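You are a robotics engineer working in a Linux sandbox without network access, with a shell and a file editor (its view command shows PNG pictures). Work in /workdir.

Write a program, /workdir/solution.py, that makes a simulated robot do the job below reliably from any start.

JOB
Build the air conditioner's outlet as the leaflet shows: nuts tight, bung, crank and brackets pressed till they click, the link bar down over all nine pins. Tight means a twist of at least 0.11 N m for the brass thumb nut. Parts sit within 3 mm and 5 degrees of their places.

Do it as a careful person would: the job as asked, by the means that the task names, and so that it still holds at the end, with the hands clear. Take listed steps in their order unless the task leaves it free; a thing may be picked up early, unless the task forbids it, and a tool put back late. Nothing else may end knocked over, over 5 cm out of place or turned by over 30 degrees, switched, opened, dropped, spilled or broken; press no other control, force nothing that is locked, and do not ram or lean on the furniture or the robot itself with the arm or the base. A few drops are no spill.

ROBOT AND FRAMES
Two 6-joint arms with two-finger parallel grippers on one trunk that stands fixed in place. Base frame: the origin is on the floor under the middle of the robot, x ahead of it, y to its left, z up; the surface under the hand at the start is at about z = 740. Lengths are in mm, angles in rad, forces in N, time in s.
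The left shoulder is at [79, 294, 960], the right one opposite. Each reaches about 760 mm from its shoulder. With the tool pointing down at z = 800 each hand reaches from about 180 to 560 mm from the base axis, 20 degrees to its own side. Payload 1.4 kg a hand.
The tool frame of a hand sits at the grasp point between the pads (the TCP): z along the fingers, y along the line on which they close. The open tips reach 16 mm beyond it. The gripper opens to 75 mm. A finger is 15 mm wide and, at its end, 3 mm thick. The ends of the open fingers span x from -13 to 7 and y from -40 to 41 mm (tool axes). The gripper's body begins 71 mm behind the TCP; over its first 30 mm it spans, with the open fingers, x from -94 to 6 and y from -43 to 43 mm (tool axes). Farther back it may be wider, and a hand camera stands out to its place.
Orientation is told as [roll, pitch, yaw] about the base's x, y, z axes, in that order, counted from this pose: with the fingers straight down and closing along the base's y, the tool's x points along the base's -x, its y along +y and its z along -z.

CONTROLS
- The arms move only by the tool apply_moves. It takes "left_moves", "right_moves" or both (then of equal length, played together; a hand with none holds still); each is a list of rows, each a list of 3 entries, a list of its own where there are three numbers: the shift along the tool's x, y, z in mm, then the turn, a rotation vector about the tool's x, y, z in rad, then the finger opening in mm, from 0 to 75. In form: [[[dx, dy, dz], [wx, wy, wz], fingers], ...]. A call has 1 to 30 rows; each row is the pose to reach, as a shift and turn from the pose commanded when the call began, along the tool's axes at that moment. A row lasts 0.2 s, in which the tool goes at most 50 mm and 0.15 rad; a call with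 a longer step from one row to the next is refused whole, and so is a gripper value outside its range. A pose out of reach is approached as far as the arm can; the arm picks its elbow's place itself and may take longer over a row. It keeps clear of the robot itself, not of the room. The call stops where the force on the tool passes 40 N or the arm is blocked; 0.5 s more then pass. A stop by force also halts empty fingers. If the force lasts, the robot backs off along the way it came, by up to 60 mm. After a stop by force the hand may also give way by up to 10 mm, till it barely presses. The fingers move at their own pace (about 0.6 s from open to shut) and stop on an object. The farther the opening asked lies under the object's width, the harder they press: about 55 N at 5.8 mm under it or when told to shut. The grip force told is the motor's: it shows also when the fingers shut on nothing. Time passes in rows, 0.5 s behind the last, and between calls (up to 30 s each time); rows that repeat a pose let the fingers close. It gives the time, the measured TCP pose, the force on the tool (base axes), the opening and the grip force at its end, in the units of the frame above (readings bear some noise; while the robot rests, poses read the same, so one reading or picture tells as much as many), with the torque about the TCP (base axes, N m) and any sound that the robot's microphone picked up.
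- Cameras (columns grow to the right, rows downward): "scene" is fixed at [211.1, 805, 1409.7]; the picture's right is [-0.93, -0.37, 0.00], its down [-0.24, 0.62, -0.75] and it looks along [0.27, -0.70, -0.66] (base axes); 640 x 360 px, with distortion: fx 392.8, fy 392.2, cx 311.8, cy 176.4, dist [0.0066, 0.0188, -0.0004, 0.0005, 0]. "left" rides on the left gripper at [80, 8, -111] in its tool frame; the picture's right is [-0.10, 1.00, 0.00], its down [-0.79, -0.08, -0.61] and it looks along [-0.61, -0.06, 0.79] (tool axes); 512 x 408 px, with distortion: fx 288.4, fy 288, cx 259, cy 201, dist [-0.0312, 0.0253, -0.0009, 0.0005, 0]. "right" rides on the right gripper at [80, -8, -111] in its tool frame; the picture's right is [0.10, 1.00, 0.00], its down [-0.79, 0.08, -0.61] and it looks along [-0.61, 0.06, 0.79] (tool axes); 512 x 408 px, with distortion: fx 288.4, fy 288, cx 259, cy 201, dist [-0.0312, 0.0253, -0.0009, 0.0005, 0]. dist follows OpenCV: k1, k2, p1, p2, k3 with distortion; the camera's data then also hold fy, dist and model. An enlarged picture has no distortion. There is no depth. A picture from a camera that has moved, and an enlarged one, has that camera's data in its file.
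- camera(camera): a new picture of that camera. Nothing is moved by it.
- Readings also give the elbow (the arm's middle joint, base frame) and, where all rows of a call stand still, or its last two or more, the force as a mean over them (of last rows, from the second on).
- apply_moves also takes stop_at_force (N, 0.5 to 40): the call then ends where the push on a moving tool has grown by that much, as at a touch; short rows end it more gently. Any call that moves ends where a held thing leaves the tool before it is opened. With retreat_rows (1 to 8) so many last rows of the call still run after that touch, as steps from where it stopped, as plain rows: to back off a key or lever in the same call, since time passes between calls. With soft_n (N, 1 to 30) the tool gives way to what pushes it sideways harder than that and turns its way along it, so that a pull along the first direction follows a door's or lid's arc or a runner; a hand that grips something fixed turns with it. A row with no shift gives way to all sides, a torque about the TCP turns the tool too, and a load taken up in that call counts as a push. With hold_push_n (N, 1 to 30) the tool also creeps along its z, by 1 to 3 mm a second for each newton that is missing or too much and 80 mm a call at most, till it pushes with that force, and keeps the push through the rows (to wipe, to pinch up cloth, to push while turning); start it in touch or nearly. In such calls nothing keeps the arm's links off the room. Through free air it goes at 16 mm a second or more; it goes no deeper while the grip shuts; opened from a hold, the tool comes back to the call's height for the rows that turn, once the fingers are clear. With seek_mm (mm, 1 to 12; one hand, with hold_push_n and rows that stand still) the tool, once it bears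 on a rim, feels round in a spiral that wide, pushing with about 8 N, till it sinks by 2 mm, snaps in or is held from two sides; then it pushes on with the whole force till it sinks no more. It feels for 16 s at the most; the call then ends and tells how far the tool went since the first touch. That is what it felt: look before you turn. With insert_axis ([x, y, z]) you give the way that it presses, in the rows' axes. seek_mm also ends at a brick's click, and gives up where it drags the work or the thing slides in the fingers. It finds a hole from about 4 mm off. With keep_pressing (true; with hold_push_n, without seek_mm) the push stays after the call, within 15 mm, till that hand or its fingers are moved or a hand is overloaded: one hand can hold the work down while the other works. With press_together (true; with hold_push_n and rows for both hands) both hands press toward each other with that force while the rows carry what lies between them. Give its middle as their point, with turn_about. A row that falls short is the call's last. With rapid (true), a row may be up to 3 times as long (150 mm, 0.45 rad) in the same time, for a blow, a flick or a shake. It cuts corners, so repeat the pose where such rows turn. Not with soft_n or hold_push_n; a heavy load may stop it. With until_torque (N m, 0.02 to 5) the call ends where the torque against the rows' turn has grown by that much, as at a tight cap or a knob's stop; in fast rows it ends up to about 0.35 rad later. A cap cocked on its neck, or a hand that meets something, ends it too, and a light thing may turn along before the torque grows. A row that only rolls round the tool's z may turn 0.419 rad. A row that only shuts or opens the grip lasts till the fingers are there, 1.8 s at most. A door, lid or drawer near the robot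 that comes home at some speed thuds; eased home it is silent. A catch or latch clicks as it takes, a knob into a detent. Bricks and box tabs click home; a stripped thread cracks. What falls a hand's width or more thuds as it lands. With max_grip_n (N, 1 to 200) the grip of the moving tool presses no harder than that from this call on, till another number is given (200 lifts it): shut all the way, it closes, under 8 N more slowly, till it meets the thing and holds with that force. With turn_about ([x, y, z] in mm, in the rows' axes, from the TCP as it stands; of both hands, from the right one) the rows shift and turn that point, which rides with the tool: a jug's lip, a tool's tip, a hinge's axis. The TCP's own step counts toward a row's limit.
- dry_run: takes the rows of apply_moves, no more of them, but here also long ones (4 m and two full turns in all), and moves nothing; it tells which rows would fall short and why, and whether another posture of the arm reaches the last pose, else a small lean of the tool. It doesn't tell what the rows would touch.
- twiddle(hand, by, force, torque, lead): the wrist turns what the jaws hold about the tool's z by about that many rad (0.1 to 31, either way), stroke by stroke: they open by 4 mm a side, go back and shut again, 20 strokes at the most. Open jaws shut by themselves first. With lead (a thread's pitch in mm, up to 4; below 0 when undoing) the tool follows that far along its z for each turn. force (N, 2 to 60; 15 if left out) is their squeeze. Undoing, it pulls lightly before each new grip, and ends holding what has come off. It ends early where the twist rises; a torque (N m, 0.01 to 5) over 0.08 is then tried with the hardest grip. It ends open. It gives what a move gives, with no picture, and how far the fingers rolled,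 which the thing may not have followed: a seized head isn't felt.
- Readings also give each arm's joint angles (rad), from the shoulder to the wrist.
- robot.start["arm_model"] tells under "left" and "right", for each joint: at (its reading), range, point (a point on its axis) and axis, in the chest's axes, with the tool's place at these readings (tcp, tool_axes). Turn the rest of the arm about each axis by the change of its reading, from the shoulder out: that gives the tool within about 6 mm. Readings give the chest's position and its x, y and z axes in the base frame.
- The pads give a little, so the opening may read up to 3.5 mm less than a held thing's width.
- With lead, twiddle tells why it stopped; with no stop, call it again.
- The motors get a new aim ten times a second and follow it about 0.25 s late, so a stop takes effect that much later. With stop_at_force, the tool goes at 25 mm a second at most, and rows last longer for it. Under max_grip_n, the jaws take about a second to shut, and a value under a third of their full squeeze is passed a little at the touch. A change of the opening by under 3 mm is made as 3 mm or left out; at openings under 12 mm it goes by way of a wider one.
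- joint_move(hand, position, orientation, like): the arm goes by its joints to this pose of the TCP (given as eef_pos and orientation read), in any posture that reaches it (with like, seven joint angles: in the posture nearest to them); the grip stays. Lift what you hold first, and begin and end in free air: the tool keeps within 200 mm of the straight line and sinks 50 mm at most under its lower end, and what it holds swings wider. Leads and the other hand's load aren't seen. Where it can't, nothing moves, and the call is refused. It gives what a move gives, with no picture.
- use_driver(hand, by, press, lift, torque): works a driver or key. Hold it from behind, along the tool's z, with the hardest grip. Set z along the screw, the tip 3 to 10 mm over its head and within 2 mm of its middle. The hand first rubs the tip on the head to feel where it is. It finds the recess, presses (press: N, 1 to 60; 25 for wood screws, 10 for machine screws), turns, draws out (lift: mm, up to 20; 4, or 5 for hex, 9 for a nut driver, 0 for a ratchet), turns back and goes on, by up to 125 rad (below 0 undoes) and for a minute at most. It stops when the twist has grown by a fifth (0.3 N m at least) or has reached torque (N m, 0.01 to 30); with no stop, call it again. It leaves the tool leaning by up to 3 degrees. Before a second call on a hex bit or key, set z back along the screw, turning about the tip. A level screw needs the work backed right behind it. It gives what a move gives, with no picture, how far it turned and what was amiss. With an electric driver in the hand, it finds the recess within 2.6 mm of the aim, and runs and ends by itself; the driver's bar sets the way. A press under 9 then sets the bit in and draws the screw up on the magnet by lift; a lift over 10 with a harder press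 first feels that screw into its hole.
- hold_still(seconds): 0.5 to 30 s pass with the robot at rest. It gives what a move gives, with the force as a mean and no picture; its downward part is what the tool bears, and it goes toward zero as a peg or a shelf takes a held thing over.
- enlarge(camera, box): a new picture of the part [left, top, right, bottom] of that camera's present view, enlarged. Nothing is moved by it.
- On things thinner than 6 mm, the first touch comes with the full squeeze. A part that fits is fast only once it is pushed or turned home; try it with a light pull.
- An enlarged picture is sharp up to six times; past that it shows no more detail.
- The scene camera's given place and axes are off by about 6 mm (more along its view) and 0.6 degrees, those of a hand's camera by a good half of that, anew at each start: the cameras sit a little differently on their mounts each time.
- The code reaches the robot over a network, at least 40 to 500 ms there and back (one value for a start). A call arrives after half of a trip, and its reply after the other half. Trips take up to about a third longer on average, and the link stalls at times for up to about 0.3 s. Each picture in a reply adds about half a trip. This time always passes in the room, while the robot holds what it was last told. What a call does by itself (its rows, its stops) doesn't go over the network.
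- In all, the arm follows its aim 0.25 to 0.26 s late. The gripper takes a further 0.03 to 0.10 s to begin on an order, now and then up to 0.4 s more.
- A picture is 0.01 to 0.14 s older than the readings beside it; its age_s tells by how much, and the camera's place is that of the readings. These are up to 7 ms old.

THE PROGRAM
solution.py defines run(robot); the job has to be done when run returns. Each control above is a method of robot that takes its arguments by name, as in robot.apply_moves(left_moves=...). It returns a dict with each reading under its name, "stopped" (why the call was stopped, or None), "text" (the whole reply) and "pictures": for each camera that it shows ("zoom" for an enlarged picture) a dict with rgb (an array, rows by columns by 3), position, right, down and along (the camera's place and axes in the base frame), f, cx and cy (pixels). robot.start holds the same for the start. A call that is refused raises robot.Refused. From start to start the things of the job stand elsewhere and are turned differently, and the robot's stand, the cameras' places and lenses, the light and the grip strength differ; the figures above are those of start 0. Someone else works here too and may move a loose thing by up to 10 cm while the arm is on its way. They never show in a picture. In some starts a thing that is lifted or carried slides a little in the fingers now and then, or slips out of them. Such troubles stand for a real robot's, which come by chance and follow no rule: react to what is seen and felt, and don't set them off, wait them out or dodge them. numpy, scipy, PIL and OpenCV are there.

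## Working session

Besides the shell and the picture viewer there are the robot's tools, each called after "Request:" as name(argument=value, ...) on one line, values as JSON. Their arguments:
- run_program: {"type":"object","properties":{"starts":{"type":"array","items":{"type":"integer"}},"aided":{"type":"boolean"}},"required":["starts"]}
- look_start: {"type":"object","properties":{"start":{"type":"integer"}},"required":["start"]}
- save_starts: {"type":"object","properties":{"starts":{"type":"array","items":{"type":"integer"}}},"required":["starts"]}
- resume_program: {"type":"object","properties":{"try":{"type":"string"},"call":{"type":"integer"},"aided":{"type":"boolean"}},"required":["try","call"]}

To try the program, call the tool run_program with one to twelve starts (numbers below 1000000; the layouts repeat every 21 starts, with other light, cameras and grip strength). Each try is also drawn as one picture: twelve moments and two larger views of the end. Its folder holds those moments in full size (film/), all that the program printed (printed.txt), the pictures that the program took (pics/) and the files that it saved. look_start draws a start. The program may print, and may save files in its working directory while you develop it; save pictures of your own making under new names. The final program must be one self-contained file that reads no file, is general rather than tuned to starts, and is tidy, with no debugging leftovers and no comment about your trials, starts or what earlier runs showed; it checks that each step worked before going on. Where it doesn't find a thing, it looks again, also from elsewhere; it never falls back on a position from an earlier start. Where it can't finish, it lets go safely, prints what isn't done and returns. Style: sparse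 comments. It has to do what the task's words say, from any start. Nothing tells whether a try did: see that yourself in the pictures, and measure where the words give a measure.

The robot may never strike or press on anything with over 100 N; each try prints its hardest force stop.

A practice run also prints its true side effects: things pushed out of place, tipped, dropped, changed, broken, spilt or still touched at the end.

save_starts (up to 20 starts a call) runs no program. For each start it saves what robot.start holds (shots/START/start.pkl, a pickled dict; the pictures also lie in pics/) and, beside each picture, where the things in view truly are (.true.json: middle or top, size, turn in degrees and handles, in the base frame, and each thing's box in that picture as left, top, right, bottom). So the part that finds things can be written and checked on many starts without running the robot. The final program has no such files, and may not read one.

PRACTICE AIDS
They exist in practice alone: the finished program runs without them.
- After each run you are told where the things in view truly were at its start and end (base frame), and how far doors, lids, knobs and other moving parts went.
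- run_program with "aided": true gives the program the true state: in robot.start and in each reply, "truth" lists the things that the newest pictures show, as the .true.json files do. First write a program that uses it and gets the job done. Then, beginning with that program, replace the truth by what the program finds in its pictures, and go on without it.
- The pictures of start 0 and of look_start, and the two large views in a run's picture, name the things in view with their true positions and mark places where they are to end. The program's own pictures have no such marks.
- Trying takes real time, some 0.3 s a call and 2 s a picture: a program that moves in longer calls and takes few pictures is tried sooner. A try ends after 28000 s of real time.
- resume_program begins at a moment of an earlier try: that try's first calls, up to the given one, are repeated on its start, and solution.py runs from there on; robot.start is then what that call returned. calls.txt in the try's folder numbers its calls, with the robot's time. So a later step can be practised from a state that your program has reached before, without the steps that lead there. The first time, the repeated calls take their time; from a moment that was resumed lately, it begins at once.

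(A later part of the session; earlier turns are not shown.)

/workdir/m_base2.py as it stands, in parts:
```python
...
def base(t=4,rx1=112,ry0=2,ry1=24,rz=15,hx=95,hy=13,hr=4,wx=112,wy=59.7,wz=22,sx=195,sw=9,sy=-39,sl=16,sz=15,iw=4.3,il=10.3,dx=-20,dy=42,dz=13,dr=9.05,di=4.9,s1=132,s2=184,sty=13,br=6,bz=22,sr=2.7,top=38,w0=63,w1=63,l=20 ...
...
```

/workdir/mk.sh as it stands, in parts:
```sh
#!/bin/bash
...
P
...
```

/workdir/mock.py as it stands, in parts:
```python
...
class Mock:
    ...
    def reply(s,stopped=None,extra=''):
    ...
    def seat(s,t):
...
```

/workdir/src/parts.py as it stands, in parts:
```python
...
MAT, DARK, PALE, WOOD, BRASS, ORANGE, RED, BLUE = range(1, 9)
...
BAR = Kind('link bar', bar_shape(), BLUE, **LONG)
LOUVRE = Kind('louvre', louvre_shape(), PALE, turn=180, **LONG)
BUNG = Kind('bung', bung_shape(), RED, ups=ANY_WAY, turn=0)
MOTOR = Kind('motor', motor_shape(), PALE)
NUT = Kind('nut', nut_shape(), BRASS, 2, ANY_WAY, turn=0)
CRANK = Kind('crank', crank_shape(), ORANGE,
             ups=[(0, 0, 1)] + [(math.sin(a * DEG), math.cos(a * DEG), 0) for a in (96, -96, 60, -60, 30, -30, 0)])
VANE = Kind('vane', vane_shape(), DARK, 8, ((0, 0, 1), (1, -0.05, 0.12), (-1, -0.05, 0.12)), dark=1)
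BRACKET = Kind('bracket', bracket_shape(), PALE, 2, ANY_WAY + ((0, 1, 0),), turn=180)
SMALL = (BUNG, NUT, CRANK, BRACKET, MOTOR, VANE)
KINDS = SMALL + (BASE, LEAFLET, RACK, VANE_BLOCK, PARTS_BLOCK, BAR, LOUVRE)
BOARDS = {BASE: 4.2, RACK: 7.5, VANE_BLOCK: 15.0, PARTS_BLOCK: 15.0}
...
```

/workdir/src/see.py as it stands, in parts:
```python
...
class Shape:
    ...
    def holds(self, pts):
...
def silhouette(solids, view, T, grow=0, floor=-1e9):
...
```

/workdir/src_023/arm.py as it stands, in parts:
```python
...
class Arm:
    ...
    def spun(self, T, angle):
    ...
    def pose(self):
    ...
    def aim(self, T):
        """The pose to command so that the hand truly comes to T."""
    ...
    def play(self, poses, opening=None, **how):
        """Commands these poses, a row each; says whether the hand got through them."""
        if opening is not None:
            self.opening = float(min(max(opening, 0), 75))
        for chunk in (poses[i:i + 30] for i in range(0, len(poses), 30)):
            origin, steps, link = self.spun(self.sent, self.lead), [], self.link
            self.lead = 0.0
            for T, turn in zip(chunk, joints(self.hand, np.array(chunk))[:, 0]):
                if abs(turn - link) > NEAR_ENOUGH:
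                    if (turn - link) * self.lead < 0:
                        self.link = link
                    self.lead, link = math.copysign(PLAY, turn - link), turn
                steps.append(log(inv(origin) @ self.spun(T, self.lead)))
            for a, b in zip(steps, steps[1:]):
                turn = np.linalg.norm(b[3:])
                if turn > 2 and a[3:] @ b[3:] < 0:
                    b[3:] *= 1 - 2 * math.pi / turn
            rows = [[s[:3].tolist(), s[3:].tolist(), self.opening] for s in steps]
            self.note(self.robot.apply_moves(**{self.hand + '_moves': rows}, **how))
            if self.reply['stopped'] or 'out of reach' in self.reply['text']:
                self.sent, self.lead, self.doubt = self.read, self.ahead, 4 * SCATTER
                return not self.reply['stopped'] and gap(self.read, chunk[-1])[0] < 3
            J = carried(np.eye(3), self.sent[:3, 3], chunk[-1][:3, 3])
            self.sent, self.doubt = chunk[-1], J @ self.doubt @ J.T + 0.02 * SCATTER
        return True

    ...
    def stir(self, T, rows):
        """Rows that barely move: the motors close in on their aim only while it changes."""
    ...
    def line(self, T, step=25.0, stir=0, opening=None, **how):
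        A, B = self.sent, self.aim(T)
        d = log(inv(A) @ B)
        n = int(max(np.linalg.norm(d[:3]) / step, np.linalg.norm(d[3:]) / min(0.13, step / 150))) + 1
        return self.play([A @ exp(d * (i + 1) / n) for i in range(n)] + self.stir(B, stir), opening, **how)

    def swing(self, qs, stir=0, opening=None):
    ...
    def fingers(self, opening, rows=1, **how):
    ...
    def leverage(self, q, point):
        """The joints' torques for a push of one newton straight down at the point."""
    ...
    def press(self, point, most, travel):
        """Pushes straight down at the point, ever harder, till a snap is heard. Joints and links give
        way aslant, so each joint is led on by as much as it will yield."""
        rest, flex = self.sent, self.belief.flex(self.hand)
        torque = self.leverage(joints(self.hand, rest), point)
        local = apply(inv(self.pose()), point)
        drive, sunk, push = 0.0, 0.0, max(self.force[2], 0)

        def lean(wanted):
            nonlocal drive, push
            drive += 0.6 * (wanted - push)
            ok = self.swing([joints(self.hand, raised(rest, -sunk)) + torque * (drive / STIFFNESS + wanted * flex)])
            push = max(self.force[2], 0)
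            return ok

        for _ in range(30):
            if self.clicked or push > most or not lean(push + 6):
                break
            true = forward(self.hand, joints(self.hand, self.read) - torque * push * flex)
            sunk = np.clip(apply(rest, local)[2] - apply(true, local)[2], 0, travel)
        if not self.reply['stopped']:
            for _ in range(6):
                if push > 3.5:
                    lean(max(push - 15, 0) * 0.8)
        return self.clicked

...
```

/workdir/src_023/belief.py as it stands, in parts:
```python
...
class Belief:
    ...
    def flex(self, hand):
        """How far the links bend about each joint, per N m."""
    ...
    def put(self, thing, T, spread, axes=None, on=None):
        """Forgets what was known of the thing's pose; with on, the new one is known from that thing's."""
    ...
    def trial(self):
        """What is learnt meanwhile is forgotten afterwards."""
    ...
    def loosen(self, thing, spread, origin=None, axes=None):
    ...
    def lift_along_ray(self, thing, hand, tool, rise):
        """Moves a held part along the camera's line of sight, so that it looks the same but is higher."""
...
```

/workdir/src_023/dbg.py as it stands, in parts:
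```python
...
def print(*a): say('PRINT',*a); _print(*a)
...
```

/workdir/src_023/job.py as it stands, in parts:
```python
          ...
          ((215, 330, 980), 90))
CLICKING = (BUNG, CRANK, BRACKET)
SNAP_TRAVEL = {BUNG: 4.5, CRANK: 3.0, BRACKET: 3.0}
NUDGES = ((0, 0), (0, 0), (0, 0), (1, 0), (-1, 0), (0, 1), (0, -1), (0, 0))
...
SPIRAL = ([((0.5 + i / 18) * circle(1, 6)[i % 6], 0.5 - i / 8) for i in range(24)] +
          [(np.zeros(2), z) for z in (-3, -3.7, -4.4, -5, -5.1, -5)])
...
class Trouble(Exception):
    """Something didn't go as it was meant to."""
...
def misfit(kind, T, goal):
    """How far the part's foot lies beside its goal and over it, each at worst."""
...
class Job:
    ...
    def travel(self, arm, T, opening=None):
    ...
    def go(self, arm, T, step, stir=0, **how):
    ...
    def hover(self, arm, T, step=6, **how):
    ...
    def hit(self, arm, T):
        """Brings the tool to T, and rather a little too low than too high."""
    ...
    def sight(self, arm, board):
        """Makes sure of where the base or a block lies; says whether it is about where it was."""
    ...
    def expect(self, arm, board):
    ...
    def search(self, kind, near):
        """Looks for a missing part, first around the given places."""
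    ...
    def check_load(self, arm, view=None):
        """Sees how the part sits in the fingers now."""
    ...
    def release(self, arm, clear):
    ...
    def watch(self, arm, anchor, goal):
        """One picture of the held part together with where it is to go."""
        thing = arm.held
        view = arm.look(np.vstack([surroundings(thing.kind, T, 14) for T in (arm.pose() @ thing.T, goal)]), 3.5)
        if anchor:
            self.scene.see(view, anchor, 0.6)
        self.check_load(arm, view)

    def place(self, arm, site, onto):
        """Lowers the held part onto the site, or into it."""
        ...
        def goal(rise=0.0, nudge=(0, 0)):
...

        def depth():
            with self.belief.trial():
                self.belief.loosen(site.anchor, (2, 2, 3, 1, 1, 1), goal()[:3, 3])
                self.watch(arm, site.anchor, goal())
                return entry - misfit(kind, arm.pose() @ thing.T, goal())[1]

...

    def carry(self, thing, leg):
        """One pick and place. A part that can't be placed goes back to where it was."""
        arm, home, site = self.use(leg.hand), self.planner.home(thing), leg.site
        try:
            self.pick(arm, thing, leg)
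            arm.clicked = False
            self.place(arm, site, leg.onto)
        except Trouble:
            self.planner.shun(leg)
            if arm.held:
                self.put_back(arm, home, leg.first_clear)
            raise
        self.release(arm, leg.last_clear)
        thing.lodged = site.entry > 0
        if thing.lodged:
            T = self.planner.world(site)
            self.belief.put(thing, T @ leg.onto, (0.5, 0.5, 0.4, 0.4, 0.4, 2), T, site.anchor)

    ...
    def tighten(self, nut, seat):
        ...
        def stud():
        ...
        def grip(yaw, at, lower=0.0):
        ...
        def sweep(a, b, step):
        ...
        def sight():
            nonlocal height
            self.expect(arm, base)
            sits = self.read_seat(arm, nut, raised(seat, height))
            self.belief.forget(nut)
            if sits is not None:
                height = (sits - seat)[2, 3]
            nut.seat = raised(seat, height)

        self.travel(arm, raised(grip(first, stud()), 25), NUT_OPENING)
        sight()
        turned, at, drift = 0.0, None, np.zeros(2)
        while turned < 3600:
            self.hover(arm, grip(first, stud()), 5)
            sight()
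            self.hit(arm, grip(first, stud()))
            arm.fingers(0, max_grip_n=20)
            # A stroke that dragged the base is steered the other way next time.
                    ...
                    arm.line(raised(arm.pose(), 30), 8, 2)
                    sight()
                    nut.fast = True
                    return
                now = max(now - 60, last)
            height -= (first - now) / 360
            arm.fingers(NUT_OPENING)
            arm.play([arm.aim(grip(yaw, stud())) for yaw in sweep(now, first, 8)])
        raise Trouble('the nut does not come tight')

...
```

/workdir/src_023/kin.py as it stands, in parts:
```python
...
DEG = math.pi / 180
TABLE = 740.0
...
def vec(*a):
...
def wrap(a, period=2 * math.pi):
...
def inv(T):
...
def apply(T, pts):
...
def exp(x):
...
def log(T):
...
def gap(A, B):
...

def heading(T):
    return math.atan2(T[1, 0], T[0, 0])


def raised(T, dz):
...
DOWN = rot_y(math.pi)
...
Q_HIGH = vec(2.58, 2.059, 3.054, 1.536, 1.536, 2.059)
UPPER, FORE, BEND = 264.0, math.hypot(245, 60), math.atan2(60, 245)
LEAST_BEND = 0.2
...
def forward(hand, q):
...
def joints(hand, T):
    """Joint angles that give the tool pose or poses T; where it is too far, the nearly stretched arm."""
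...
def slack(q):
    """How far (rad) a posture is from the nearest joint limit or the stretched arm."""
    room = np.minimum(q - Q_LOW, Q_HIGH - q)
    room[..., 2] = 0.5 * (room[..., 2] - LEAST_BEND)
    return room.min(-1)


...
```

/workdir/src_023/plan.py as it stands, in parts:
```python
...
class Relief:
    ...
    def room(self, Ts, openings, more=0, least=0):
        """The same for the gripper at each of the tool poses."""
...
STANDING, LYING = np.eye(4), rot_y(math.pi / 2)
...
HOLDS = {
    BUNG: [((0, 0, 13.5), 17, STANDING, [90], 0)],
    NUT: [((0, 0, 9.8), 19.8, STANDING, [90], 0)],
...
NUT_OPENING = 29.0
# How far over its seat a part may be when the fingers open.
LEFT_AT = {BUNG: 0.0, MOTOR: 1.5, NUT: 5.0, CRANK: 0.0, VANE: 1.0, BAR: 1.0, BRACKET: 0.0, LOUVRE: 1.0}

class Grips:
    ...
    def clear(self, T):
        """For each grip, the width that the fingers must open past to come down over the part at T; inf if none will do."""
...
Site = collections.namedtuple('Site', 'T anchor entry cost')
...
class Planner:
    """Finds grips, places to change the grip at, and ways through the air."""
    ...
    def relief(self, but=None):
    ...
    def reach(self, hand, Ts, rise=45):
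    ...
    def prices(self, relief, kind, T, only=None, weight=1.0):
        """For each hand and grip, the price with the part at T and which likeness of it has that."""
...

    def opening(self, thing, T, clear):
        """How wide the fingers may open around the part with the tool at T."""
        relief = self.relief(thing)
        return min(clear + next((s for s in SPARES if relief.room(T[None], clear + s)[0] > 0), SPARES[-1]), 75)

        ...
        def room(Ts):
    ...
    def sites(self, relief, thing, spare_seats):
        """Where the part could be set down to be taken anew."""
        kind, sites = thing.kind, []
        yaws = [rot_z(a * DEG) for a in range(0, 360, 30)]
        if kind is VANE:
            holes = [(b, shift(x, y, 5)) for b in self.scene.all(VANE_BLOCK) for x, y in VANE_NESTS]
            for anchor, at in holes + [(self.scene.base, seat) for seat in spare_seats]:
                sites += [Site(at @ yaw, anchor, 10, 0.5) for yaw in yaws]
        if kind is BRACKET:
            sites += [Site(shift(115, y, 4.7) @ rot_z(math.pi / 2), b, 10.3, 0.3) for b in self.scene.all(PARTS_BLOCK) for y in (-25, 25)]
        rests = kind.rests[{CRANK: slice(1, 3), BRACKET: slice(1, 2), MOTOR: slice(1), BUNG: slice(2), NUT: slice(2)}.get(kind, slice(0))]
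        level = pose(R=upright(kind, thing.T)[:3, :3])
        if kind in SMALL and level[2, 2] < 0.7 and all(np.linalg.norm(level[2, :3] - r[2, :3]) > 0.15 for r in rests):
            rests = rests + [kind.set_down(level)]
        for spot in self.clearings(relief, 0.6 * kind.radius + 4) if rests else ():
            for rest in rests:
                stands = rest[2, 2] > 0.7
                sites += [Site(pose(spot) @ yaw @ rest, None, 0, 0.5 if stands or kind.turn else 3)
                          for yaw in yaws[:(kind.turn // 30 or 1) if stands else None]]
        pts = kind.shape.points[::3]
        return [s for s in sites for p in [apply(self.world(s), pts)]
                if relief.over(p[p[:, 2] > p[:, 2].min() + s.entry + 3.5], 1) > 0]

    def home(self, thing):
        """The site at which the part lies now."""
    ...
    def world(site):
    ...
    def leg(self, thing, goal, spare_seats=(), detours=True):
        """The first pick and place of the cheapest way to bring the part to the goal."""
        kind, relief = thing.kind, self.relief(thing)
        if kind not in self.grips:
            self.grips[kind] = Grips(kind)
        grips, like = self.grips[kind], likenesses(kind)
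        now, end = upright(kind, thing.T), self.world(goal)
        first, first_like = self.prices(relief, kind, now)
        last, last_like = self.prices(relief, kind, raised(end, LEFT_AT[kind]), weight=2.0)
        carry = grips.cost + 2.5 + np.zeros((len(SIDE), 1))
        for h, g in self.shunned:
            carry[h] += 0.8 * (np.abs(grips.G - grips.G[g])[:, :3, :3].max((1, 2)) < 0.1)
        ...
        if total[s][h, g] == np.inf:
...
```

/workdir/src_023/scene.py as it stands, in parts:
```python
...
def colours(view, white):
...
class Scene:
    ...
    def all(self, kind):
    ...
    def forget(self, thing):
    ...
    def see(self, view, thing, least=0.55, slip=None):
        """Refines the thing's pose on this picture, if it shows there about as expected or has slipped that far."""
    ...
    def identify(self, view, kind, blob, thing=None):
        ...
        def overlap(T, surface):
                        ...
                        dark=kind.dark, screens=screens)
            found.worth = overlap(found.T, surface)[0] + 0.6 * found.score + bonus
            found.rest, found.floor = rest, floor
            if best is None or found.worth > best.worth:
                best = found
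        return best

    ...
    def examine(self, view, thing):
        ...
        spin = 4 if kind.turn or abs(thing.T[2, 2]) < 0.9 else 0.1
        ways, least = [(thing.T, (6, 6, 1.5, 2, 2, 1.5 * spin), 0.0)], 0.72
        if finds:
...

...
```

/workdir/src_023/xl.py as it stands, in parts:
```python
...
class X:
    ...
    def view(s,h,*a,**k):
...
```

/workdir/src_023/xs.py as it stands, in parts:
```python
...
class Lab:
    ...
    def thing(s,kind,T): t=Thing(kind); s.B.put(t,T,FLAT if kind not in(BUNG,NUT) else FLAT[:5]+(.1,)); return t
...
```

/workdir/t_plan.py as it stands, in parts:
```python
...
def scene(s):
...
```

```bash
cd /workdir && cat > /tmp/p1.py <<'P'
import re,glob,numpy as np
for run in sorted(glob.glob('/workdir/runs/023_*')):
    cur=[];kind=''
    def flush():
        if len(cur)>3:
            F=np.array([c[0] for c in cur]); z=np.array([c[1] for c in cur]); i=int(np.argmax([c[2] for c in cur])) if any(c[2] for c in cur) else int(F.argmax())
            k=0.3 if i+2>=len(F) else max(min((z[-1]-z[i])/(F[i]-F[-1]),.45),.15)
            print(run[-7:],kind,tilt,'k%.2f'%k,' '.join('%.0f:%.1f%s'%(f,zz+k*f-z[-1]-k*F[-1],'*'*s) for f,zz,s in cur))
        cur.clear()
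    for l in open(run+'/out.txt'):
        m=re.search(r'carry (\w+).*(t\d+) \w+$',l.strip())
        if m: kind,tilt=m.groups()
        m=re.search(r'! [lr] F \[(.*?)\] M .* z([\d.]+) w',l)
        if m: cur.append((float(m.group(1).split()[2]),float(m.group(2)),'snap' in l))
        else: flush()
P
python /tmp/p1.py | cut -c1-230
```

```text
_start1 bung t40 k0.45 6:8.2 7:5.9 8:4.3 13:4.9 16:4.4 19:2.6 22:0.6 24:-2.0* 14:0.0 8:0.4 4:-0.1 1:-0.0
start12 bung t50 k0.45 7:5.2 7:4.2 9:2.3 12:1.4 16:-0.7 16:-3.9* 11:-1.1 5:0.1 6:0.9 -1:0.0
start13 bung t40 k0.32 5:7.6 6:5.0 9:4.5 11:2.9 16:2.8 17:0.0* 8:0.2 3:0.0
start16 bung t30 k0.38 9:3.5 14:4.7 16:4.4 19:4.3 22:4.4 23:3.0 24:2.2 25:-1.9 32:-1.5 36:-0.9 40:-0.0 13:5.1 6:3.6 8:3.8 14:5.0 15:4.7 18:4.5 21:3.7 23:3.3 24:0.3 29:-0.4 34:0.3 37:0.4 36:-3.7 9:-0.0
start16 bung t30 k0.30 7:-0.7 10:-0.5 13:-0.3 18:0.5 20:0.6 24:-0.0 27:-0.2 27:-1.5 28:-4.8 34:-4.4 38:-4.0 15:-0.0
start16 bung t30 k0.30 19:-0.0 22:-0.0 25:-1.0 28:-1.6 28:-4.7 33:-5.3 38:-4.8 16:0.0
start16 bung t30 k0.20 19:2.1 21:0.0* 8:-0.5 7:0.3 4:0.5 0:0.0
start18 bung t0 k0.30 7:0.4 11:0.5 14:1.0 15:0.2 17:0.6 20:-0.8 26:1.0 28:0.6 28:-1.5 30:-4.1 35:-3.9 13:0.0
start18 crank t40 k0.30 5:8.4 10:8.7 16:8.8 18:8.6 21:8.0 25:7.5 26:4.8 26:1.4 29:-5.1 36:-4.6 8:0.0
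start18 crank t40 k0.40 6:1.5 9:2.2 13:2.4 17:2.7 20:2.9 24:1.8 26:-0.0* 14:1.1 6:0.2 1:-0.0
start18 bracket t30 k0.21 2:1.3 7:0.9 11:1.1 13:0.9 17:1.1 20:1.1 23:-0.0* 9:-0.3 7:0.3 2:-0.0
start18 bracket t30 k0.25 5:1.0 9:1.3 10:0.8 18:1.5 19:0.0* 4:-0.5 5:0.2 -1:0.0
_start5 bung t10 k0.30 4:5.3 10:5.6 13:5.6 15:4.0 20:3.8 18:-0.0* 10:-0.2 4:-0.5 2:-0.0
_start6 bung t20 k0.31 4:7.2 7:6.3 11:6.5 12:6.0 16:5.3 19:4.2 19:1.0 25:-0.0* 14:0.6 7:0.6 4:0.3 1:-0.0
_start8 bung t30 k0.45 8:7.8 9:7.2 12:7.3 15:6.8 16:5.7 20:5.0 22:3.0 24:-0.0* 16:2.4 9:1.8 5:0.6 1:-0.0
_start9 bung t20 k0.28 4:5.2 8:4.9 11:4.8 14:4.0 17:3.8 18:2.2 20:-0.0* 14:0.6 6:0.1 2:-0.0
```

```bash
cd /workdir && python - <<'P'
def sub(f,a,b,n=1):
    s=open(f).read(); assert s.count(a)>=1,(f,a); assert n==0 or s.count(a)==n,(f,a,s.count(a)); open(f,'w').write(s.replace(a,b))
sub('src/arm.py',"""            self.opening = float(min(max(opening, 0), 75))
        for chunk""","""            self.opening = float(min(max(opening, 0), 75))
        poses = [T for A, B in zip([self.sent] + poses, poses) for T in between(A, B, 45, 0.14)]
        for chunk""")
sub('src/arm.py',"""        A, B = self.sent, self.aim(T)
        d = log(inv(A) @ B)
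        n = int(max(np.linalg.norm(d[:3]) / step, np.linalg.norm(d[3:]) / min(0.13, step / 150))) + 1
        return self.play([A @ exp(d * (i + 1) / n) for i in range(n)] + self.stir(B, stir), opening, **how)
""","""        B = self.aim(T)
        return self.play(between(self.sent, B, step, step / 150) + self.stir(B, stir), opening, **how)
""")
sub('src/kin.py',"""def heading(T):""","""def between(A, B, step, turn):
    \"\"\"Poses that lead from A to B in steps of at most that many mm and rad.\"\"\"
    d = log(inv(A) @ B)
    n = int(max(np.linalg.norm(d[:3]) / step, np.linalg.norm(d[3:]) / turn)) + 1
    return [A @ exp(d * (i + 1) / n) for i in range(n)]


def heading(T):""")
sub('src/arm.py',"not lean(push + 6):","not lean(min(push + 6, most + 2)):")
sub('src/kin.py',"""    room[..., 2] = 0.5 * (room[..., 2] - LEAST_BEND)
""","""    room[..., 2] = np.minimum(1.3 * (math.cos(LEAST_BEND) - np.cos(q[..., 2] - BEND)), Q_HIGH[2] - q[..., 2])
""")
P
cat t_why.py; cat off.py | head -30; ls v/*.pkl | head -30; python - <<'P'
import math
for b in (.29,.33,.36,.44,.52,.56): print(b, round(1.3*(math.cos(.2)-math.cos(b)),3), round(516.2-math.sqrt(264**2+252.2**2+2*264*252.2*math.cos(b)),1))
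P
```

```text
from t_plan import *
def why(P,rel,kind,T):
    g=P.grips[kind]
    for hand in SIDE:
        pr=[(i,S) for S in likenesses(kind) for i in g.free(T@S)]
        Ts=np.array([T@S@g.G[i] for i,S in pr]); w=np.array([g.width[i] for i,S in pr]); e=P.reach(hand,Ts); ok=e>.045
        print(' ',kind.name,hand,'free',len(pr),'reach',ok.sum(),'best ease %.2f'%e.max(),end=' ')
        if ok.any():
            r=np.minimum(rel.room(Ts[ok],w[ok]+6),rel.room(Ts[ok],w[ok])); print('room',(r>0).sum(),end='')
            for k in np.argsort(-r)[:2]:
                A=Ts[ok][k]
                for sp in (0,6):
                    p=apply(A,CLOUD+np.outer(CLOUD_SIDE,(0,(w[ok][k]+sp)/2,0))); d=p[:,2]-rel.maps[(CLOUD_GRADE,)+rel.cells(p)]; j=d.argmin()
                    if d[j]<=r[k]+1e-3: print(' | tilt %.0f w%.0f r %.1f cloud'%(tilt(A),w[ok][k],r[k]),CLOUD[j].round(),'at',p[j].round(),end=''); break
        print()
def near(S,p): return min(S.things,key=lambda t:np.linalg.norm(t.middle()[:2]-p))
def seatall(S,upto):
    for kind,seats,entry in STEPS:
        if kind is upto: return Site(seats[0],S.base,entry,0)
        for seat in seats:
            if S.loose(kind): S.loose(kind)[0].seat=seat
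if __name__=='__main__':
  for a in sys.argv[1:]:
    s,*r=a.split(','); S=scene(int(s)); P=Planner(S); P.grips=GR; print(a)
    if len(r)==2: t=near(S,np.array(r,float)); why(P,P.relief(t),t.kind,upright(t.kind,t.T))
    else:
        k=[k for k in KINDS if k.name.startswith(r[0])][0]; g=seatall(S,k); t=S.loose(k)[0]; rel=P.relief(t); why(P,rel,k,t.T); why(P,rel,k,P.world(g))
from dev import *
from truth import things
import time
def prep(run):
    L=load(run); told={}
    for e in L:
        h=e['hand']; v=e['view']; v.hand=h
        if h not in told: told[h]=inv(read_pose(h,e['read']))@campose(e['pic'])
        v.read=campose(e['pic'])@inv(told[h]); v.q=read_joints(h,e['read']); v.opening=e['read'][h+'_opening']
    return L
def startof(run): return pickle.load(open('/workdir/shots/%s/start.pkl'%run.split('start')[1],'rb'))
def block_view(B,v):
    v.T=B.mount(v.hand); v.blocked=silhouette(gripper_solids(v.opening),v,np.eye(4),3)
def calibrated(run):
    L=prep(run); B=Belief(startof(run))
    for h in SIDE: B.match_fingers(h,[e['view'] for e in L if e['hand']==h and e['name'] in('g75','gz75','gz20')])
    tr=[t for t in L[0]['truth'] if t['name']=='air outlet base'][0]; base=Thing(BASE); B.put(base,pose(tr['centre'][:2]+[740])@rot_z(tr['yaw']*DEG),(1,1,.2,.05,.05,1))
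    V=[e['view'] for e in L if e['name'] in('base','survey')]
    for v in V:
        block_view(B,v); B.move_to(v.hand,v.q); f=B.match(v,base)
        if f.amount>10 and f.score>.5: B.accept(v,f)
    for v in V: v.T=B.camera(v)
    return B,base,V,L
def mosaic(V,z=745,x0=150,x1=850,y0=-560,y1=640,k=1):
    ys,xs=np.meshgrid(np.arange(y1,y0,-1/k),np.arange(x1,x0,-1/k)); P=np.stack([xs,ys,0*xs+z],-1)
    best=np.zeros(xs.shape); im=np.zeros(xs.shape+(3,),np.uint8)
    for v in V:
        uv=v.project(P); r=v.T[:3,3]-P; w=(r[...,2]/np.linalg.norm(r,axis=2))*v.free(uv)*(apply(inv(v.T),P)[...,2]>30)
        m=w>best; im[m]=sample(v.raw,uv)[m]; best=np.maximum(best,w)
    return im[:,:,::-1].copy()
v/scene0.pkl
v/scene1.pkl
v/scene10.pkl
v/scene11.pkl
v/scene12.pkl
v/scene13.pkl
v/scene14.pkl
v/scene15.pkl
v/scene16.pkl
v/scene17.pkl
v/scene18.pkl
v/scene19.pkl
v/scene2.pkl
v/scene3.pkl
v/scene4.pkl
v/scene5.pkl
v/scene6.pkl
v/scene7.pkl
v/scene8.pkl
v/scene9.pkl
0.29 0.028 5.4
0.33 0.044 7.0
0.36 0.057 8.3
0.44 0.098 12.4
0.52 0.146 17.3
0.56 0.173 20.1
```

```bash
cd /workdir && python - <<'P'
def sub(f,a,b,n=1):
    s=open(f).read(); assert s.count(a)>=1,(f,a); assert n==0 or s.count(a)==n,(f,a,s.count(a)); open(f,'w').write(s.replace(a,b))
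sub('src/job.py',"CLICKING = (BUNG, CRANK, BRACKET)\n","")
sub('src/parts.py',"KINDS = SMALL +","CLICKING = (BUNG, CRANK, BRACKET)\nKINDS = SMALL +")
sub('src/plan.py',"{CRANK: slice(1, 3), BRACKET: slice(1, 2), MOTOR: slice(1), BUNG: slice(2), NUT: slice(2)}.get(kind, slice(0))]",":{CRANK: 3, BRACKET: 2, MOTOR: 1, BUNG: 2, NUT: 2}.get(kind, 0)]")
sub('src/plan.py',"""                sites += [Site(pose(spot) @ yaw @ rest, None, 0, 0.5 if stands or kind.turn else 3)
""","""                fee = 3 if not stands and not kind.turn else 2 if stands and kind is BRACKET else 0.5
                sites += [Site(pose(spot) @ yaw @ rest, None, 0, fee)
""")
sub('src/plan.py',"""        last, last_like = self.prices(relief, kind, raised(end, LEFT_AT[kind]), weight=2.0)
""","""        last, last_like = self.prices(relief, kind, raised(end, LEFT_AT[kind]), weight=4.0 if kind in CLICKING else 2.0)
        last += 2 * grips.cost * (kind in CLICKING)
""")
sub('src/plan.py',"BUNG: 0.0, MOTOR: 1.5, NUT: 5.0, CRANK: 0.0, VANE: 1.0, BAR: 1.0, BRACKET: 0.0,","BUNG: -1.5, MOTOR: 1.5, NUT: 5.0, CRANK: -1.0, VANE: 1.0, BAR: 1.0, BRACKET: -1.5,")
sub('src/plan.py',"BUNG: [((0, 0, 13.5), 17, STANDING, [90], 0)],","BUNG: [((0, 0, 13.5), 17, STANDING, [90], 0), ((0, 0, 15), 17, STANDING, [90], 0.3)],")
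P
(time python t_plan.py) 2>&1 | sed 's/ van:[lr][0-9]*\/[0-9]*\b / /g; s/ van:[lr][0-9]*\/[0-9]*\b / /g' | cut -c1-420
```

```text
Still running in the background as job /tmp/bash_jobs.1000/f55db839c601 (pid 8754).
```

```bash
cd /workdir && python - <<'P'
def sub(f,a,b,n=1):
    s=open(f).read(); assert s.count(a)>=1,(f,a); assert n==0 or s.count(a)==n,(f,a,s.count(a)); open(f,'w').write(s.replace(a,b))
J='src/job.py'
sub(J,"""        if anchor:
            self.scene.see(view, anchor, 0.6)
        self.check_load(arm, view)
""","""        if anchor and self.scene.see(view, anchor, 0.6).amount < 40 and thing.kind is LOUVRE:
            for bar in self.scene.all(BAR):
                self.belief.put(bar, anchor.T @ bar.seat, (0.7, 0.5, 0.5, 1, 0.2, 0.15), anchor.T, anchor)
                self.scene.see(view, bar, 0.6)
                self.belief.forget(bar)
        self.check_load(arm, view)
""")
s=open(J).read(); a=s.index("        def depth():"); b=s.index("    def carry(")
s=s[:a]+'''        def offset():
            return misfit(kind, arm.pose() @ thing.T, goal())

        def depth():
            with self.belief.trial():
                self.belief.loosen(site.anchor, (2, 2, 3, 1, 1, 1), goal()[:3, 3])
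                self.watch(arm, site.anchor, goal())
                beside, over = offset()
            return entry - over, beside

        if not self.planner.possible(arm, aim(last)):
            raise Trouble('the %s has turned too far in the fingers' % kind.name)
        self.travel(arm, raised(aim(), entry + 25))
        self.expect(arm, site.anchor)
        self.watch(arm, site.anchor, goal())
        if not entry:
            self.hover(arm, raised(aim(), 8), 8)
            self.watch(arm, site.anchor, goal())
            return arm.line(raised(aim(), -0.7), 1.5, 3)
        presses = 0
        for attempt, nudge in enumerate(NUDGES):
            for _ in range(3):
                command = arm.aim(aim(entry + 3, nudge))
                self.hover(arm, aim(entry + 3, nudge))
                self.watch(arm, site.anchor, goal())
                if gap(command, arm.aim(aim(entry + 3, nudge)))[0] < 1.5 and offset()[0] < 2 + any(nudge):
                    break
            if attempt:
                arm.play([arm.aim(aim(entry + rise, aside + nudge)) for aside, rise in SPIRAL])
            arm.line(aim(entry - (5 if kind in SMALL else 8), nudge), 1.5, 3)
            sunk, beside = depth()
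            if sunk > 3 or clicks and kind is BUNG and sunk > 0.3 and beside < 2.5:
                arm.line(aim(last), 2, 3)
                thing.fast = clicks and arm.press((arm.pose() @ thing.T)[:3, 3], 35, SNAP_TRAVEL[kind] + 1)
                if thing.fast or not clicks:
                    return
                presses += 1
            elif kind in SMALL and arm.force[2] > 3 and abs(sunk - 0.3) > 0.6:
                # The part rests on the rim, so it is nearer to the camera or farther from it than it seems.
                self.belief.lift_along_ray(thing, arm.hand, arm.pose(), np.clip(0.6 * (sunk - 0.3), -1, 1))
            self.go(arm, aim(entry + 6), 3)
            self.hover(arm, arm.spun(aim(entry + 12), 0.006), 3)
            self.expect(arm, site.anchor)
            if presses > 2 or not self.planner.possible(arm, aim(last)):
                break
        raise Trouble('the %s does not go in' % kind.name)

    def put_back(self, arm, home, leg):
        try:
            self.place(arm, home, np.eye(4))
        except Trouble:
            if arm.held:
                T, corners = self.planner.world(home), arm.held.kind.shape.corners
                self.travel(arm, raised(T @ leg.G, home.entry + 30))
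                height = apply(arm.pose() @ arm.held.T, corners)[:, 2].min() - apply(T, corners)[:, 2].min()
                arm.line(raised(arm.pose(), home.entry - min(height, 33 + home.entry)), 3, 3)
        if arm.held:
            self.release(arm, leg.first_clear)

'''+s[b:]
open(J,'w').write(s)
sub(J,"self.put_back(arm, home, leg.first_clear)","self.put_back(arm, home, leg)")
s=open(J).read(); a=s.index("        self.travel(arm, raised(grip(first, stud()), 25), NUT_OPENING)"); b=s.index("        raise Trouble('the nut does not come tight')")
s=s[:a]+'''        def wrench(yaws, at):
            """Turns on with the hardest grip, leaning on the nut; says whether the twist has risen far enough."""
            def leaning(yaw, push):
                q = joints(hand, arm.aim(grip(yaw, at)))
                return forward(hand, q + push * arm.leverage(q, vec(*at, TABLE + seat[2, 3])) * self.belief.flex(hand))

            before = heading(base.T)
            arm.fingers(0, max_grip_n=200)
            arm.play([leaning(yaws[0], push) for push in (3, 6, 9, 11, 12, 13, 14)])
            stopped = not arm.play([leaning(yaw, 14) for yaw in yaws], until_torque=0.18)
            twist = arm.reply[hand + '_ft_torque'][2]
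            arm.fingers(NUT_OPENING, 2)
            arm.line(raised(arm.pose(), 30), 8, 2)
            self.sight(arm, base)
            return stopped or twist > 0.24 or abs(wrap(heading(base.T) - before)) > 2.5 * DEG

        self.travel(arm, raised(grip(first, stud()), 25), NUT_OPENING)
        sight()
        at, drift, span = None, np.zeros(2), 8
        for _ in range(int(3600 / (first - last)) + 6):
            self.hover(arm, grip(first, stud()), 5)
            sight()
            self.hit(arm, grip(first, stud()))
            arm.fingers(0, max_grip_n=20)
            # A stroke that dragged the base is steered the other way next time.
            drift = drift if at is None else np.clip(drift + 0.6 * (stud() - at), -3, 3)
            at = stud()
            free = arm.play([arm.aim(grip(yaw, at - drift * (first - yaw) / (first - last), (first - yaw) / 360))
                             for yaw in sweep(first, last, 7)], until_torque=0.09)
            now = first - wrap(first - heading(arm.pose() @ DOWN) / DEG - 90, 360) - 90
            height -= (first - now) / 360
            if not free and height < 1.8 and now - span > last:
                nut.fast = wrench(sweep(now + 1.5, now - span, 1.5), at)
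                if nut.fast:
                    return
                at, span = None, min(span + 4, (first - last) / 2)
                self.travel(arm, raised(grip(first, stud()), 25))
            else:
                arm.fingers(NUT_OPENING)
                arm.play([arm.aim(grip(yaw, stud())) for yaw in sweep(now, first, 7.5)])
'''+s[b:]
open(J,'w').write(s)
sub('src/plan.py',"""    def opening(self, thing, T, clear):""","""    def possible(self, arm, T):
        \"\"\"Whether the tool can go there with what it holds.\"\"\"
        return self.reach(arm.hand, T[None], 20)[0] > 0.005 and self.relief().room(T[None], arm.grip_width)[0] > -3.5

    def opening(self, thing, T, clear):""")
sub('src/scene.py',"""            found.worth = overlap(found.T, surface)[0] + 0.6 * found.score + bonus
""","""            found.worth = overlap(found.T, surface)[0] + 0.6 * found.score + bonus
            if kind is MOTOR:
                shaft = silhouette(kind.shape.solids[-1:], view, found.T, 1)
                found.worth += 0.15 if (view.colours[shaft] == BRASS).sum() > 0.06 * shaft.sum() else -0.15
""")
sub('src/scene.py',"0.0)], 0.72","0.0)], 0.62 if kind is MOTOR else 0.72")
P
sleep 200; cat /tmp/bash_jobs.1000/f55db839c601/stdout
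```

```text
2.7405107021331787 1156 {'bung': 240, 'nut': 120, 'motor': 3168, 'crank': 4216, 'bracket': 3294, 'vane': 1072, 'link bar': 492, 'louvre': 2055}
0 83s bun:r0/0,l20/20 mot:r0/0 nut:r0/0 nut:r30/30 cra:r20/16,r60/30,r20/20 van:l10/10 van:l40/40p van:l50/50p van:l20/20p van:l50/50p,l20/20 lin:l15/15 bra:r30/30,l50/40,l10/10 bra:r20/20,r40/50,r0/0 lou:l15/15
1 54s bun:r0/0,l0/0 mot:r10/10 nut:r0/0 nut:r0/0 cra:l6/6,r45/45,r10/10 van:l10/10 van:l10/10p van:l10/10p van:l10/10p lin:l0/0 bra:r30/60,l10/10 bra:r45/45,r10/10 lou:l15/15
2 46s bun:FAIL(place@[,371.,-389.,,740.]) mot:r45/45 nut:r45/45 nut:r45/45 cra:r45/45,r45/45 van:l40/40 van:l60/60p,r50/50 van:l0/0,r60/60 van:l0/0,l60/60 lin:FAIL(place@[447.,,32.,758.]) bra:FAIL(pick@[,773.,-267.,,746.]) bra:r40/50,r30/30 lou:FAIL(place@[519.,,20.,758.])
3 54s bun:r40/40 mot:r45/45 nut:r10/10 nut:r0/0 cra:r0/0,r50/40,r20/20 van:l30/30p van:l30/30p van:l60/60p van:l50/50p,r30/30 van:l45/45p,l45/45 van:l0/0,l40/40 lin:r30/30p bra:FAIL(pick@[,764.,-384.,,746.]) bra:r0/0,r50/40,r0/0 lou:r15/15
4 90s bun:r0/0 mot:r30/30,l0/0 nut:r30/30 nut:r40/40 cra:r0/0,r50/16,r45/45,r40/40 van:r0/0p van:r30/30p van:l20/20p van:r50/50p van:l60/60,r30/30 lin:r0/0 bra:r20/20 bra:r30/30,r50/40,l20/20 lou:FAIL(place@[416.,-75.,758.])
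5 70s bun:l0/0 mot:r10/10 nut:r0/0 nut:r10/10 cra:r45/45,r10/10 van:l10/10 van:l10/10p vane NONE lin:l20/20 bra:r10/10,l50/40,l10/10 bra:r10/10,r45/45,r10/10 lou:l5/5
6 78s bun:r20/20 mot:r40/40 nut:r0/0 nut:r0/0 cra:r0/0,r15/51,r45/45,r10/10 van:l0/0p van:l0/0p van:l40/40p van:l40/40p van:l30/30,l20/20 lin:r25/25 bra:r30/30,l60/30 bra:r0/0,r60/30,r0/0 lou:r10/10
7 30s bun:r40/40 mot:r0/0 nut:r20/20 nut:r40/40 cra:FAIL(pick@[,605.,-376.,,751.]) van:l10/10p van:l45/45,r30/30 van:l50/50p,r30/30p van:l45/45p van:l20/20,r30/30 lin:l35/35 bra:r30/60,l10/10 bra:r20/20,r50/40,r0/0 lou:r20/20
8 45s bun:r30/30 mot:r10/10 nut:r0/0 nut:r30/30 cra:r0/0,r45/45,r0/0 van:l20/20 van:r0/0p van:r30/30p van:l30/30p van:l10/10p lin:l10/10 bra:l0/0,l60/30 bra:r30/60,r0/0 lou:l10/10
9 82s bun:l20/20 mot:r40/40 nut:r10/10 nut:r40/40 cra:r45/45,r20/20 van:l10/10 van:l10/10p van:l45/45p lin:l10/10 bra:r10/10,l50/40,l10/10 bra:r0/0,r45/45,r10/10 lou:l10/10
10 72s bun:r0/0 mot:r0/0 nut:r0/0 nut:FAIL(pick@[,226.,-405.,,740.]) cra:r0/0,r45/45,r0/0 van:l10/10 van:r0/0p van:l30/30p van:l10/10p lin:r10/10 bra:r30/30,r40/50,l10/10 bra:r20/20,r40/50,r0/0 lou:r10/10
11 78s bun:l10/10 mot:r10/10 nut:r0/0 nut:r0/0 cra:FAIL(pick@[,319.,-305.,,747.]) van:l20/20 van:l10/10p van:l20/20p lin:l5/5 bra:r30/30,l50/40,l10/10 bra:r20/20,r45/45,r0/0 lou:r10/10
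12 80s bun:r10/10,l20/20 mot:r40/40 nut:r20/20 nut:r10/10,r20/20 cra:r30/30,r45/45,r30/30 van:l10/10 van:l30/30p van:l40/40p van:l40/40p van:l40/40p,l10/10 lin:l15/15 bra:l0/0,l60/30 bra:r10/10,r45/45,r10/10 lou:l15/15
13 41s bun:r30/30 mot:r45/45 nut:r0/0 nut:r0/0 cra:r45/45,r10/10 van:l0/0p van:r10/10p van:l40/40p van:l20/20p lin:r30/30 bra:r20/20,l60/30 bra:r0/0,r50/40,r0/0 lou:r15/15
14 48s bun:r0/0,l20/20 mot:r0/0 nut:r10/10 nut:r0/0 cra:r0/0,r50/40,r20/20 van:l0/0p van:l20/20p van:l20/20p lin:l15/15 bra:FAIL(pick@[642.,,80.,746.]) bra:r50/40,r0/0 lou:l10/10
15 93s bun:r0/0,l30/30 mot:r0/0,r40/40 nut:r30/30 nut:r40/40 cra:l0/0,r45/45,r30/30 van:l20/20 van:l40/40p van:l45/45p van:l30/30,l20/20 lin:l30/30p bra:l0/0,l50/40,l10/10 bra:r45/45,r50/40,r0/0 lou:l5/5
16 95s bun:l30/30 mot:r0/0 nut:r10/10 nut:r30/30 cra:r0/0,r50/40,r20/20 van:l0/0p van:l30/30p van:l20/20p van:l40/40p van:l40/40p lin:l25/25 bra:r40/40,l50/40,l10/10 bra:r45/45,r40/50,r0/0 lou:l15/15
17 101s bun:r40/40,l30/30 mot:r30/30 nut:r40/40 nut:FAIL(pick@[,438.,-233.,,750.]) cra:r10/10,r45/45,r30/30 van:l20/20 van:l0/0,l30/30 van:l60/60p van:l0/0,l20/20 lin:l20/20p bra:r0/0,l50/40,l10/10 bra:r0/0,r50/40,r0/0 lou:l10/10
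18 39s bun:l0/0 mot:r10/10 nut:r0/0 nut:r0/0 cra:r45/45,r10/10 van:l10/10 van:l45/45p lin:l0/0 bra:l20/20,l45/45 bra:r0/0,r40/50,r10/10 lou:l10/10
19 23s bun:r0/0,l10/10 mot:r0/0 nut:r10/10 nut:r0/0 cra:r60/30,r20/20 van:l10/10 van:l20/20p van:l30/30,l20/20 lin:l30/30 bra:FAIL(pick@[652.,,,7.,746.]) bra:r45/45,r0/0 lou:l15/15

real	11m5.636s
user	21m13.001s
sys	0m6.919s
```

```bash
cd /workdir && cat >> src/dbg.py <<'P'
_leg=Planner.leg
def _lg(P,thing,goal,spare=(),detours=True):
    r=_leg(P,thing,goal,spare,detours)
    if r is None and detours: _pk.dump((P.belief.x,[(t.kind.name,t.T,t.seat,t is thing) for t in P.scene.things],P.scene.bare,P.scene.strange,P.scene.outline,goal.T),open('nogrip%d.pkl'%_N['call'],'wb'))
    return r
Planner.leg=_lg
P
./mk.sh "" && (timeout 550 python mock.py 18 "[0,1,2,3]" > /tmp/m18.txt 2>&1 &  timeout 550 python mock.py 5 "[4,6,7,8]" > /tmp/m5.txt 2>&1; wait); tail -5 /tmp/m18.txt /tmp/m5.txt; grep -h "FITTED\|Traceback\|Error" /tmp/mock18/out.txt /tmp/mock5/out.txt | cut -c1-100
```

```text
 562 c393 FITTED bung False base [475.2  99.6 740. ] y-90 t0
 115 c80 FITTED vane True base [500.2  63.4 739.8] y-96 t0
 146 c107 FITTED vane True base [500.2  63.2 739.8] y-96 t0
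 176 c134 FITTED vane True base [500.5  63.  739.8] y-96 t0
 209 c161 FITTED vane True base [500.4  63.2 739.8] y-96 t0
 241 c188 FITTED link bar True base [500.1  63.9 739.8] y-96 t0
 856 c621 FITTED bracket False base [499.8  63.4 739.9] y-96 t0tail: option used in invalid context -- 5
```

```bash
cd /workdir && tail -n 4 /tmp/m18.txt; grep -v "trim" /tmp/mock18/out.txt | awk '/FIT bung/{f=1} f' | grep "PRINT\|carry\|misfit\|snap" | head -12 | cut -c1-130;  grep "PRINT\|carry" /tmp/mock5/out.txt | tail -n 14 | head -n 10 | cut -c1-150; wc -l mock.py; grep -n "snap" mock.py
```

```text
not done: link bar
not done: bracket
not done: bracket
not done: louvre
  85 c55  carry bung left w17.0 cost5.3 from [215.2  77.8 766. ] y180 t0 to [517.4 120.8 771.5] y-90 t0 base
 105 c71    misfit [ 0.1 10.9]
 107 c73    misfit [0.3 3.9]
 119 c83    misfit [ 0.1 10.8]
 127 c86    misfit [0.3 3.9]
 139 c96    misfit [ 0.1 10.8]
 148 c99    misfit [0.3 3.9]
 171 c115 PRINT again: the bung does not go in
 173 c118  carry bung left w17.0 cost5.8 from [217.1  76.4 767.1] y150 t10 to [517.2 122.4 772.7] y-90 t10 base
 195 c135    misfit [ 0.2 10.5]
 198 c137    misfit [0.2 3.4]
 208 c146    misfit [ 0.  10.5]
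 771 c557  carry bracket left w11.8 cost4.3 from [461.3 354.5 791.3] y150 t10 to [469.2 262.4 781. ] y174 t10 base
 856 c621 PRINT again: the bracket does not go in
 856 c621 PRINT not done: bung
 856 c621 PRINT not done: motor
 856 c621 PRINT not done: nut
 856 c621 PRINT not done: nut
 856 c621 PRINT not done: crank
 856 c621 PRINT not done: vane
 856 c621 PRINT not done: vane
 856 c621 PRINT not done: vane
117 mock.py
61:                    if pen>4 and t.kind in CLICKING and s.seat(t) is not None and not hasattr(t,'up'): t.up=0; extra='\nheard: snap'
```

```bash
cd /workdir && (timeout 400 python mock.py 18 "[2]" > /tmp/m18.txt 2>&1 &  timeout 400 python mock.py 5 "[4,6,8]" > /tmp/m5.txt 2>&1; wait); grep -h "FITTED\|Traceback\|Error\|PRINT again\|turn {" /tmp/mock18/out.txt /tmp/mock5/out.txt | cut -c1-100 | tail -n 22
```

```text
 414 c234    turn {'until_torque': 0.09} True 26 F [0. 0. 0.] M [0, 0, 0] w 18.248915282924635 0 yaw
 430 c241    turn {'until_torque': 0.09} True 26 F [0. 0. 0.] M [0, 0, 0] w 18.244182074217175 0 yaw
 445 c248    turn {'until_torque': 0.09} True 26 F [0. 0. 0.] M [0, 0, 0] w 18.24943177183478 0 yaw-
 461 c255    turn {'until_torque': 0.09} True 26 F [0. 0. 0.] M [0, 0, 0] w 18.24392418366029 0 yaw-
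 476 c262    turn {'until_torque': 0.09} True 26 F [0. 0. 0.] M [0, 0, 0] w 18.248598724817107 0 yaw
 492 c269    turn {'until_torque': 0.09} True 26 F [0. 0. 0.] M [0, 0, 0] w 18.243273861579883 0 yaw
 507 c276    turn {'until_torque': 0.09} True 26 F [0. 0. 0.] M [0, 0, 0] w 18.247624525891574 0 yaw
 521 c283    turn {'until_torque': 0.09} False 26 F [0. 0. 0.] M [0, 0, 0] w 18.24343541986126 0 yaw
 525 c286    turn {'until_torque': 0.18} False 7 F [0. 0. 0.] M [0, 0, 0] w 18.24343541986126 0 yaw8
 528 c289 FITTED nut True base [476.  100.7 739.9] y-90 t0
 115 c80 FITTED vane True base [500.2  63.4 739.8] y-96 t0
 146 c107 FITTED vane True base [500.2  63.2 739.8] y-96 t0
 176 c134 FITTED vane True base [500.5  63.  739.8] y-96 t0
 209 c161 FITTED vane True base [500.4  63.2 739.8] y-96 t0
 241 c188 FITTED link bar True base [500.1  63.9 739.8] y-96 t0
 280 c215 PRINT again: the base does not lie as it did
 317 c242 PRINT again: the base does not lie as it did
 361 c270 PRINT again: the base does not lie as it did
 399 c297 PRINT again: the base does not lie as it did
 451 c331 PRINT again: the base does not lie as it did
 495 c359 PRINT again: the base does not lie as it did
 495 c359 FITTED louvre False base [499.5  63.3 740. ] y-96 t0
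```

```bash
cd /workdir && awk '/FIT louvre/{f=1} f' /tmp/mock5/out.txt | grep -v trim | head -24 | cut -c1-140; awk '/FIT louvre/{f=1} f' runs/023_start18/out.txt | grep -v trim | head -40 | grep "see base\|PRINT\|carry" | cut -c1-140
```

```text
 241 c188 FIT louvre [  0.  -39.   26.9] cpu89
 246 c191     v86 see base 0.86/113 s1 [-0.2 -0.5  0.3 -0.  -0.1 -0. ] 
 246 c191     v86 see louvre 1.00/97 s0 [ 0.   1.  -0.2 -0.  -0.1 -0. ] 
 246 c191  carry louvre left w42.0 cost3.2 from [324.7  37.3 767.9] y93 t0 to [460.9  67.7 776.2] y84 t0 base
 249 c193     v87 see louvre 1.00/86 s0 [ 0.3  0.3  0.5 -0.1  0.  -0. ] 
 251 c195     v88 see louvre 1.00/86 s0 [ 0.1 -0.  -0.  -0.1 -0.  -0. ] 
 254 c197     v89 see louvre 1.00/86 s0 [ 0.1 -0.  -0.1 -0.  -0.  -0. ] 
 258 c201     v90 held louvre 1.00/60 s0 [-0.   0.   0.1 -0.  -0.1 -0. ] 
 258 c201  picked inhand [-0.1  0.   0.2 -0.1 -0.1  0. ]
 258 c201  place w 40.41090161019307 0
 261 c204     v91 see base 0.39/56 s0 [ 0.2 -0.3 -0.2 -0.   0.   0. ] BAD
 266 c207     v92 see base 0.84/149 s0 [-0.1 -0.  -0.4  0.  -0.   0. ] 
 266 c207  put_back
 266 c207  place w 40.41090161019307 0
 271 c210     v93 held louvre 1.00/60 s0 [-0.  0.  0. -0.  0. -0.] 
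 271 c210      at [ 0.  0. 25.] [ 0. -0.  0.] F [0. 0. 0.]
 274 c212     v94 held louvre 1.00/60 s0 [-0.  0.  0. -0.  0.  0.] 
 274 c212      at [0.1 0.1 8. ] [ 0. -0.  0.] F [0. 0. 0.]
 276 c213  placed F [0.  0.  4.6]
 280 c215 PRINT again: the base does not lie as it did
 283 c218     v95 see base 0.86/111 s0 [ 0.3 -0.1  0.3  0.  -0.1  0. ] 
 283 c218     v95 see louvre 1.00/97 s0 [-0.1 -2.  -0.7  0.1 -0.7 -0. ] 
 283 c218  carry louvre left w42.0 cost3.5 from [324.5  34.9 772.8] y93 t10 to [460.7  66.6 782.2] y84 t10 base
 286 c220     v96 see louvre 1.00/86 s1 [ 0.1  1.3  1.2 -0.1  0.8  0. ] 
1814 c1028     v380 see base 0.97/114 s4 [-1.   1.5  0.2 -0.  -0.   0.5] 
1814 c1028  carry louvre left w42.0 cost4.3 from [339.9 114.5 774.8] y90 t5 to [435.1 117.2 780. ] y88 t5 base
1834 c1042     v385 see base 0.91/11 s0 [-0.7 -0.8 -0.1 -0.   0.  -0. ] 
1834 c1043     v386 see base 0.84/11 s0 [ 0.  0.  0.  0. -0.  0.] 
1838 c1045     v387 see base 0.64/13 s0 [ 0.3  0.2  0.1  0.  -0.   0.1] 
1840 c1047     v388 see base 0.72/14 s3 [ 3.7  0.2  1.4  0.  -0.2 -0.2] 
1843 c1050     v389 see base 0.97/12 s8 [ 4.  -0.   0.2 -0.  -0.1 -0.5] 
1846 c1052     v390 see base 0.80/14 s3 [ 0.9 -0.2  0.3 -0.  -0.1  0.1] 
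1853 c1054     v391 see base 0.82/13 s0 [ 0.7 -0.1  0.4  0.  -0.1 -0.1] 
1856 c1057     v392 see base 0.91/13 s1 [ 1.7 -0.1  0.1 -0.  -0.  -0.2] 
1858 c1059     v393 see base 0.82/13 s0 [ 0.1 -0.   0.  -0.  -0.   0. ] 
1865 c1061     v394 see base 0.79/13 s0 [ 0.7 -0.1 -0.8  0.   0.1 -0.3] 
1868 c1064     v395 see base 0.84/14 s1 [ 1.8 -0.2  0.1 -0.  -0.  -0.2] 
1874 c1066     v396 see base 0.86/15 s1 [-0.4  0.4 -0.1  0.   0.  -0. ] 
```

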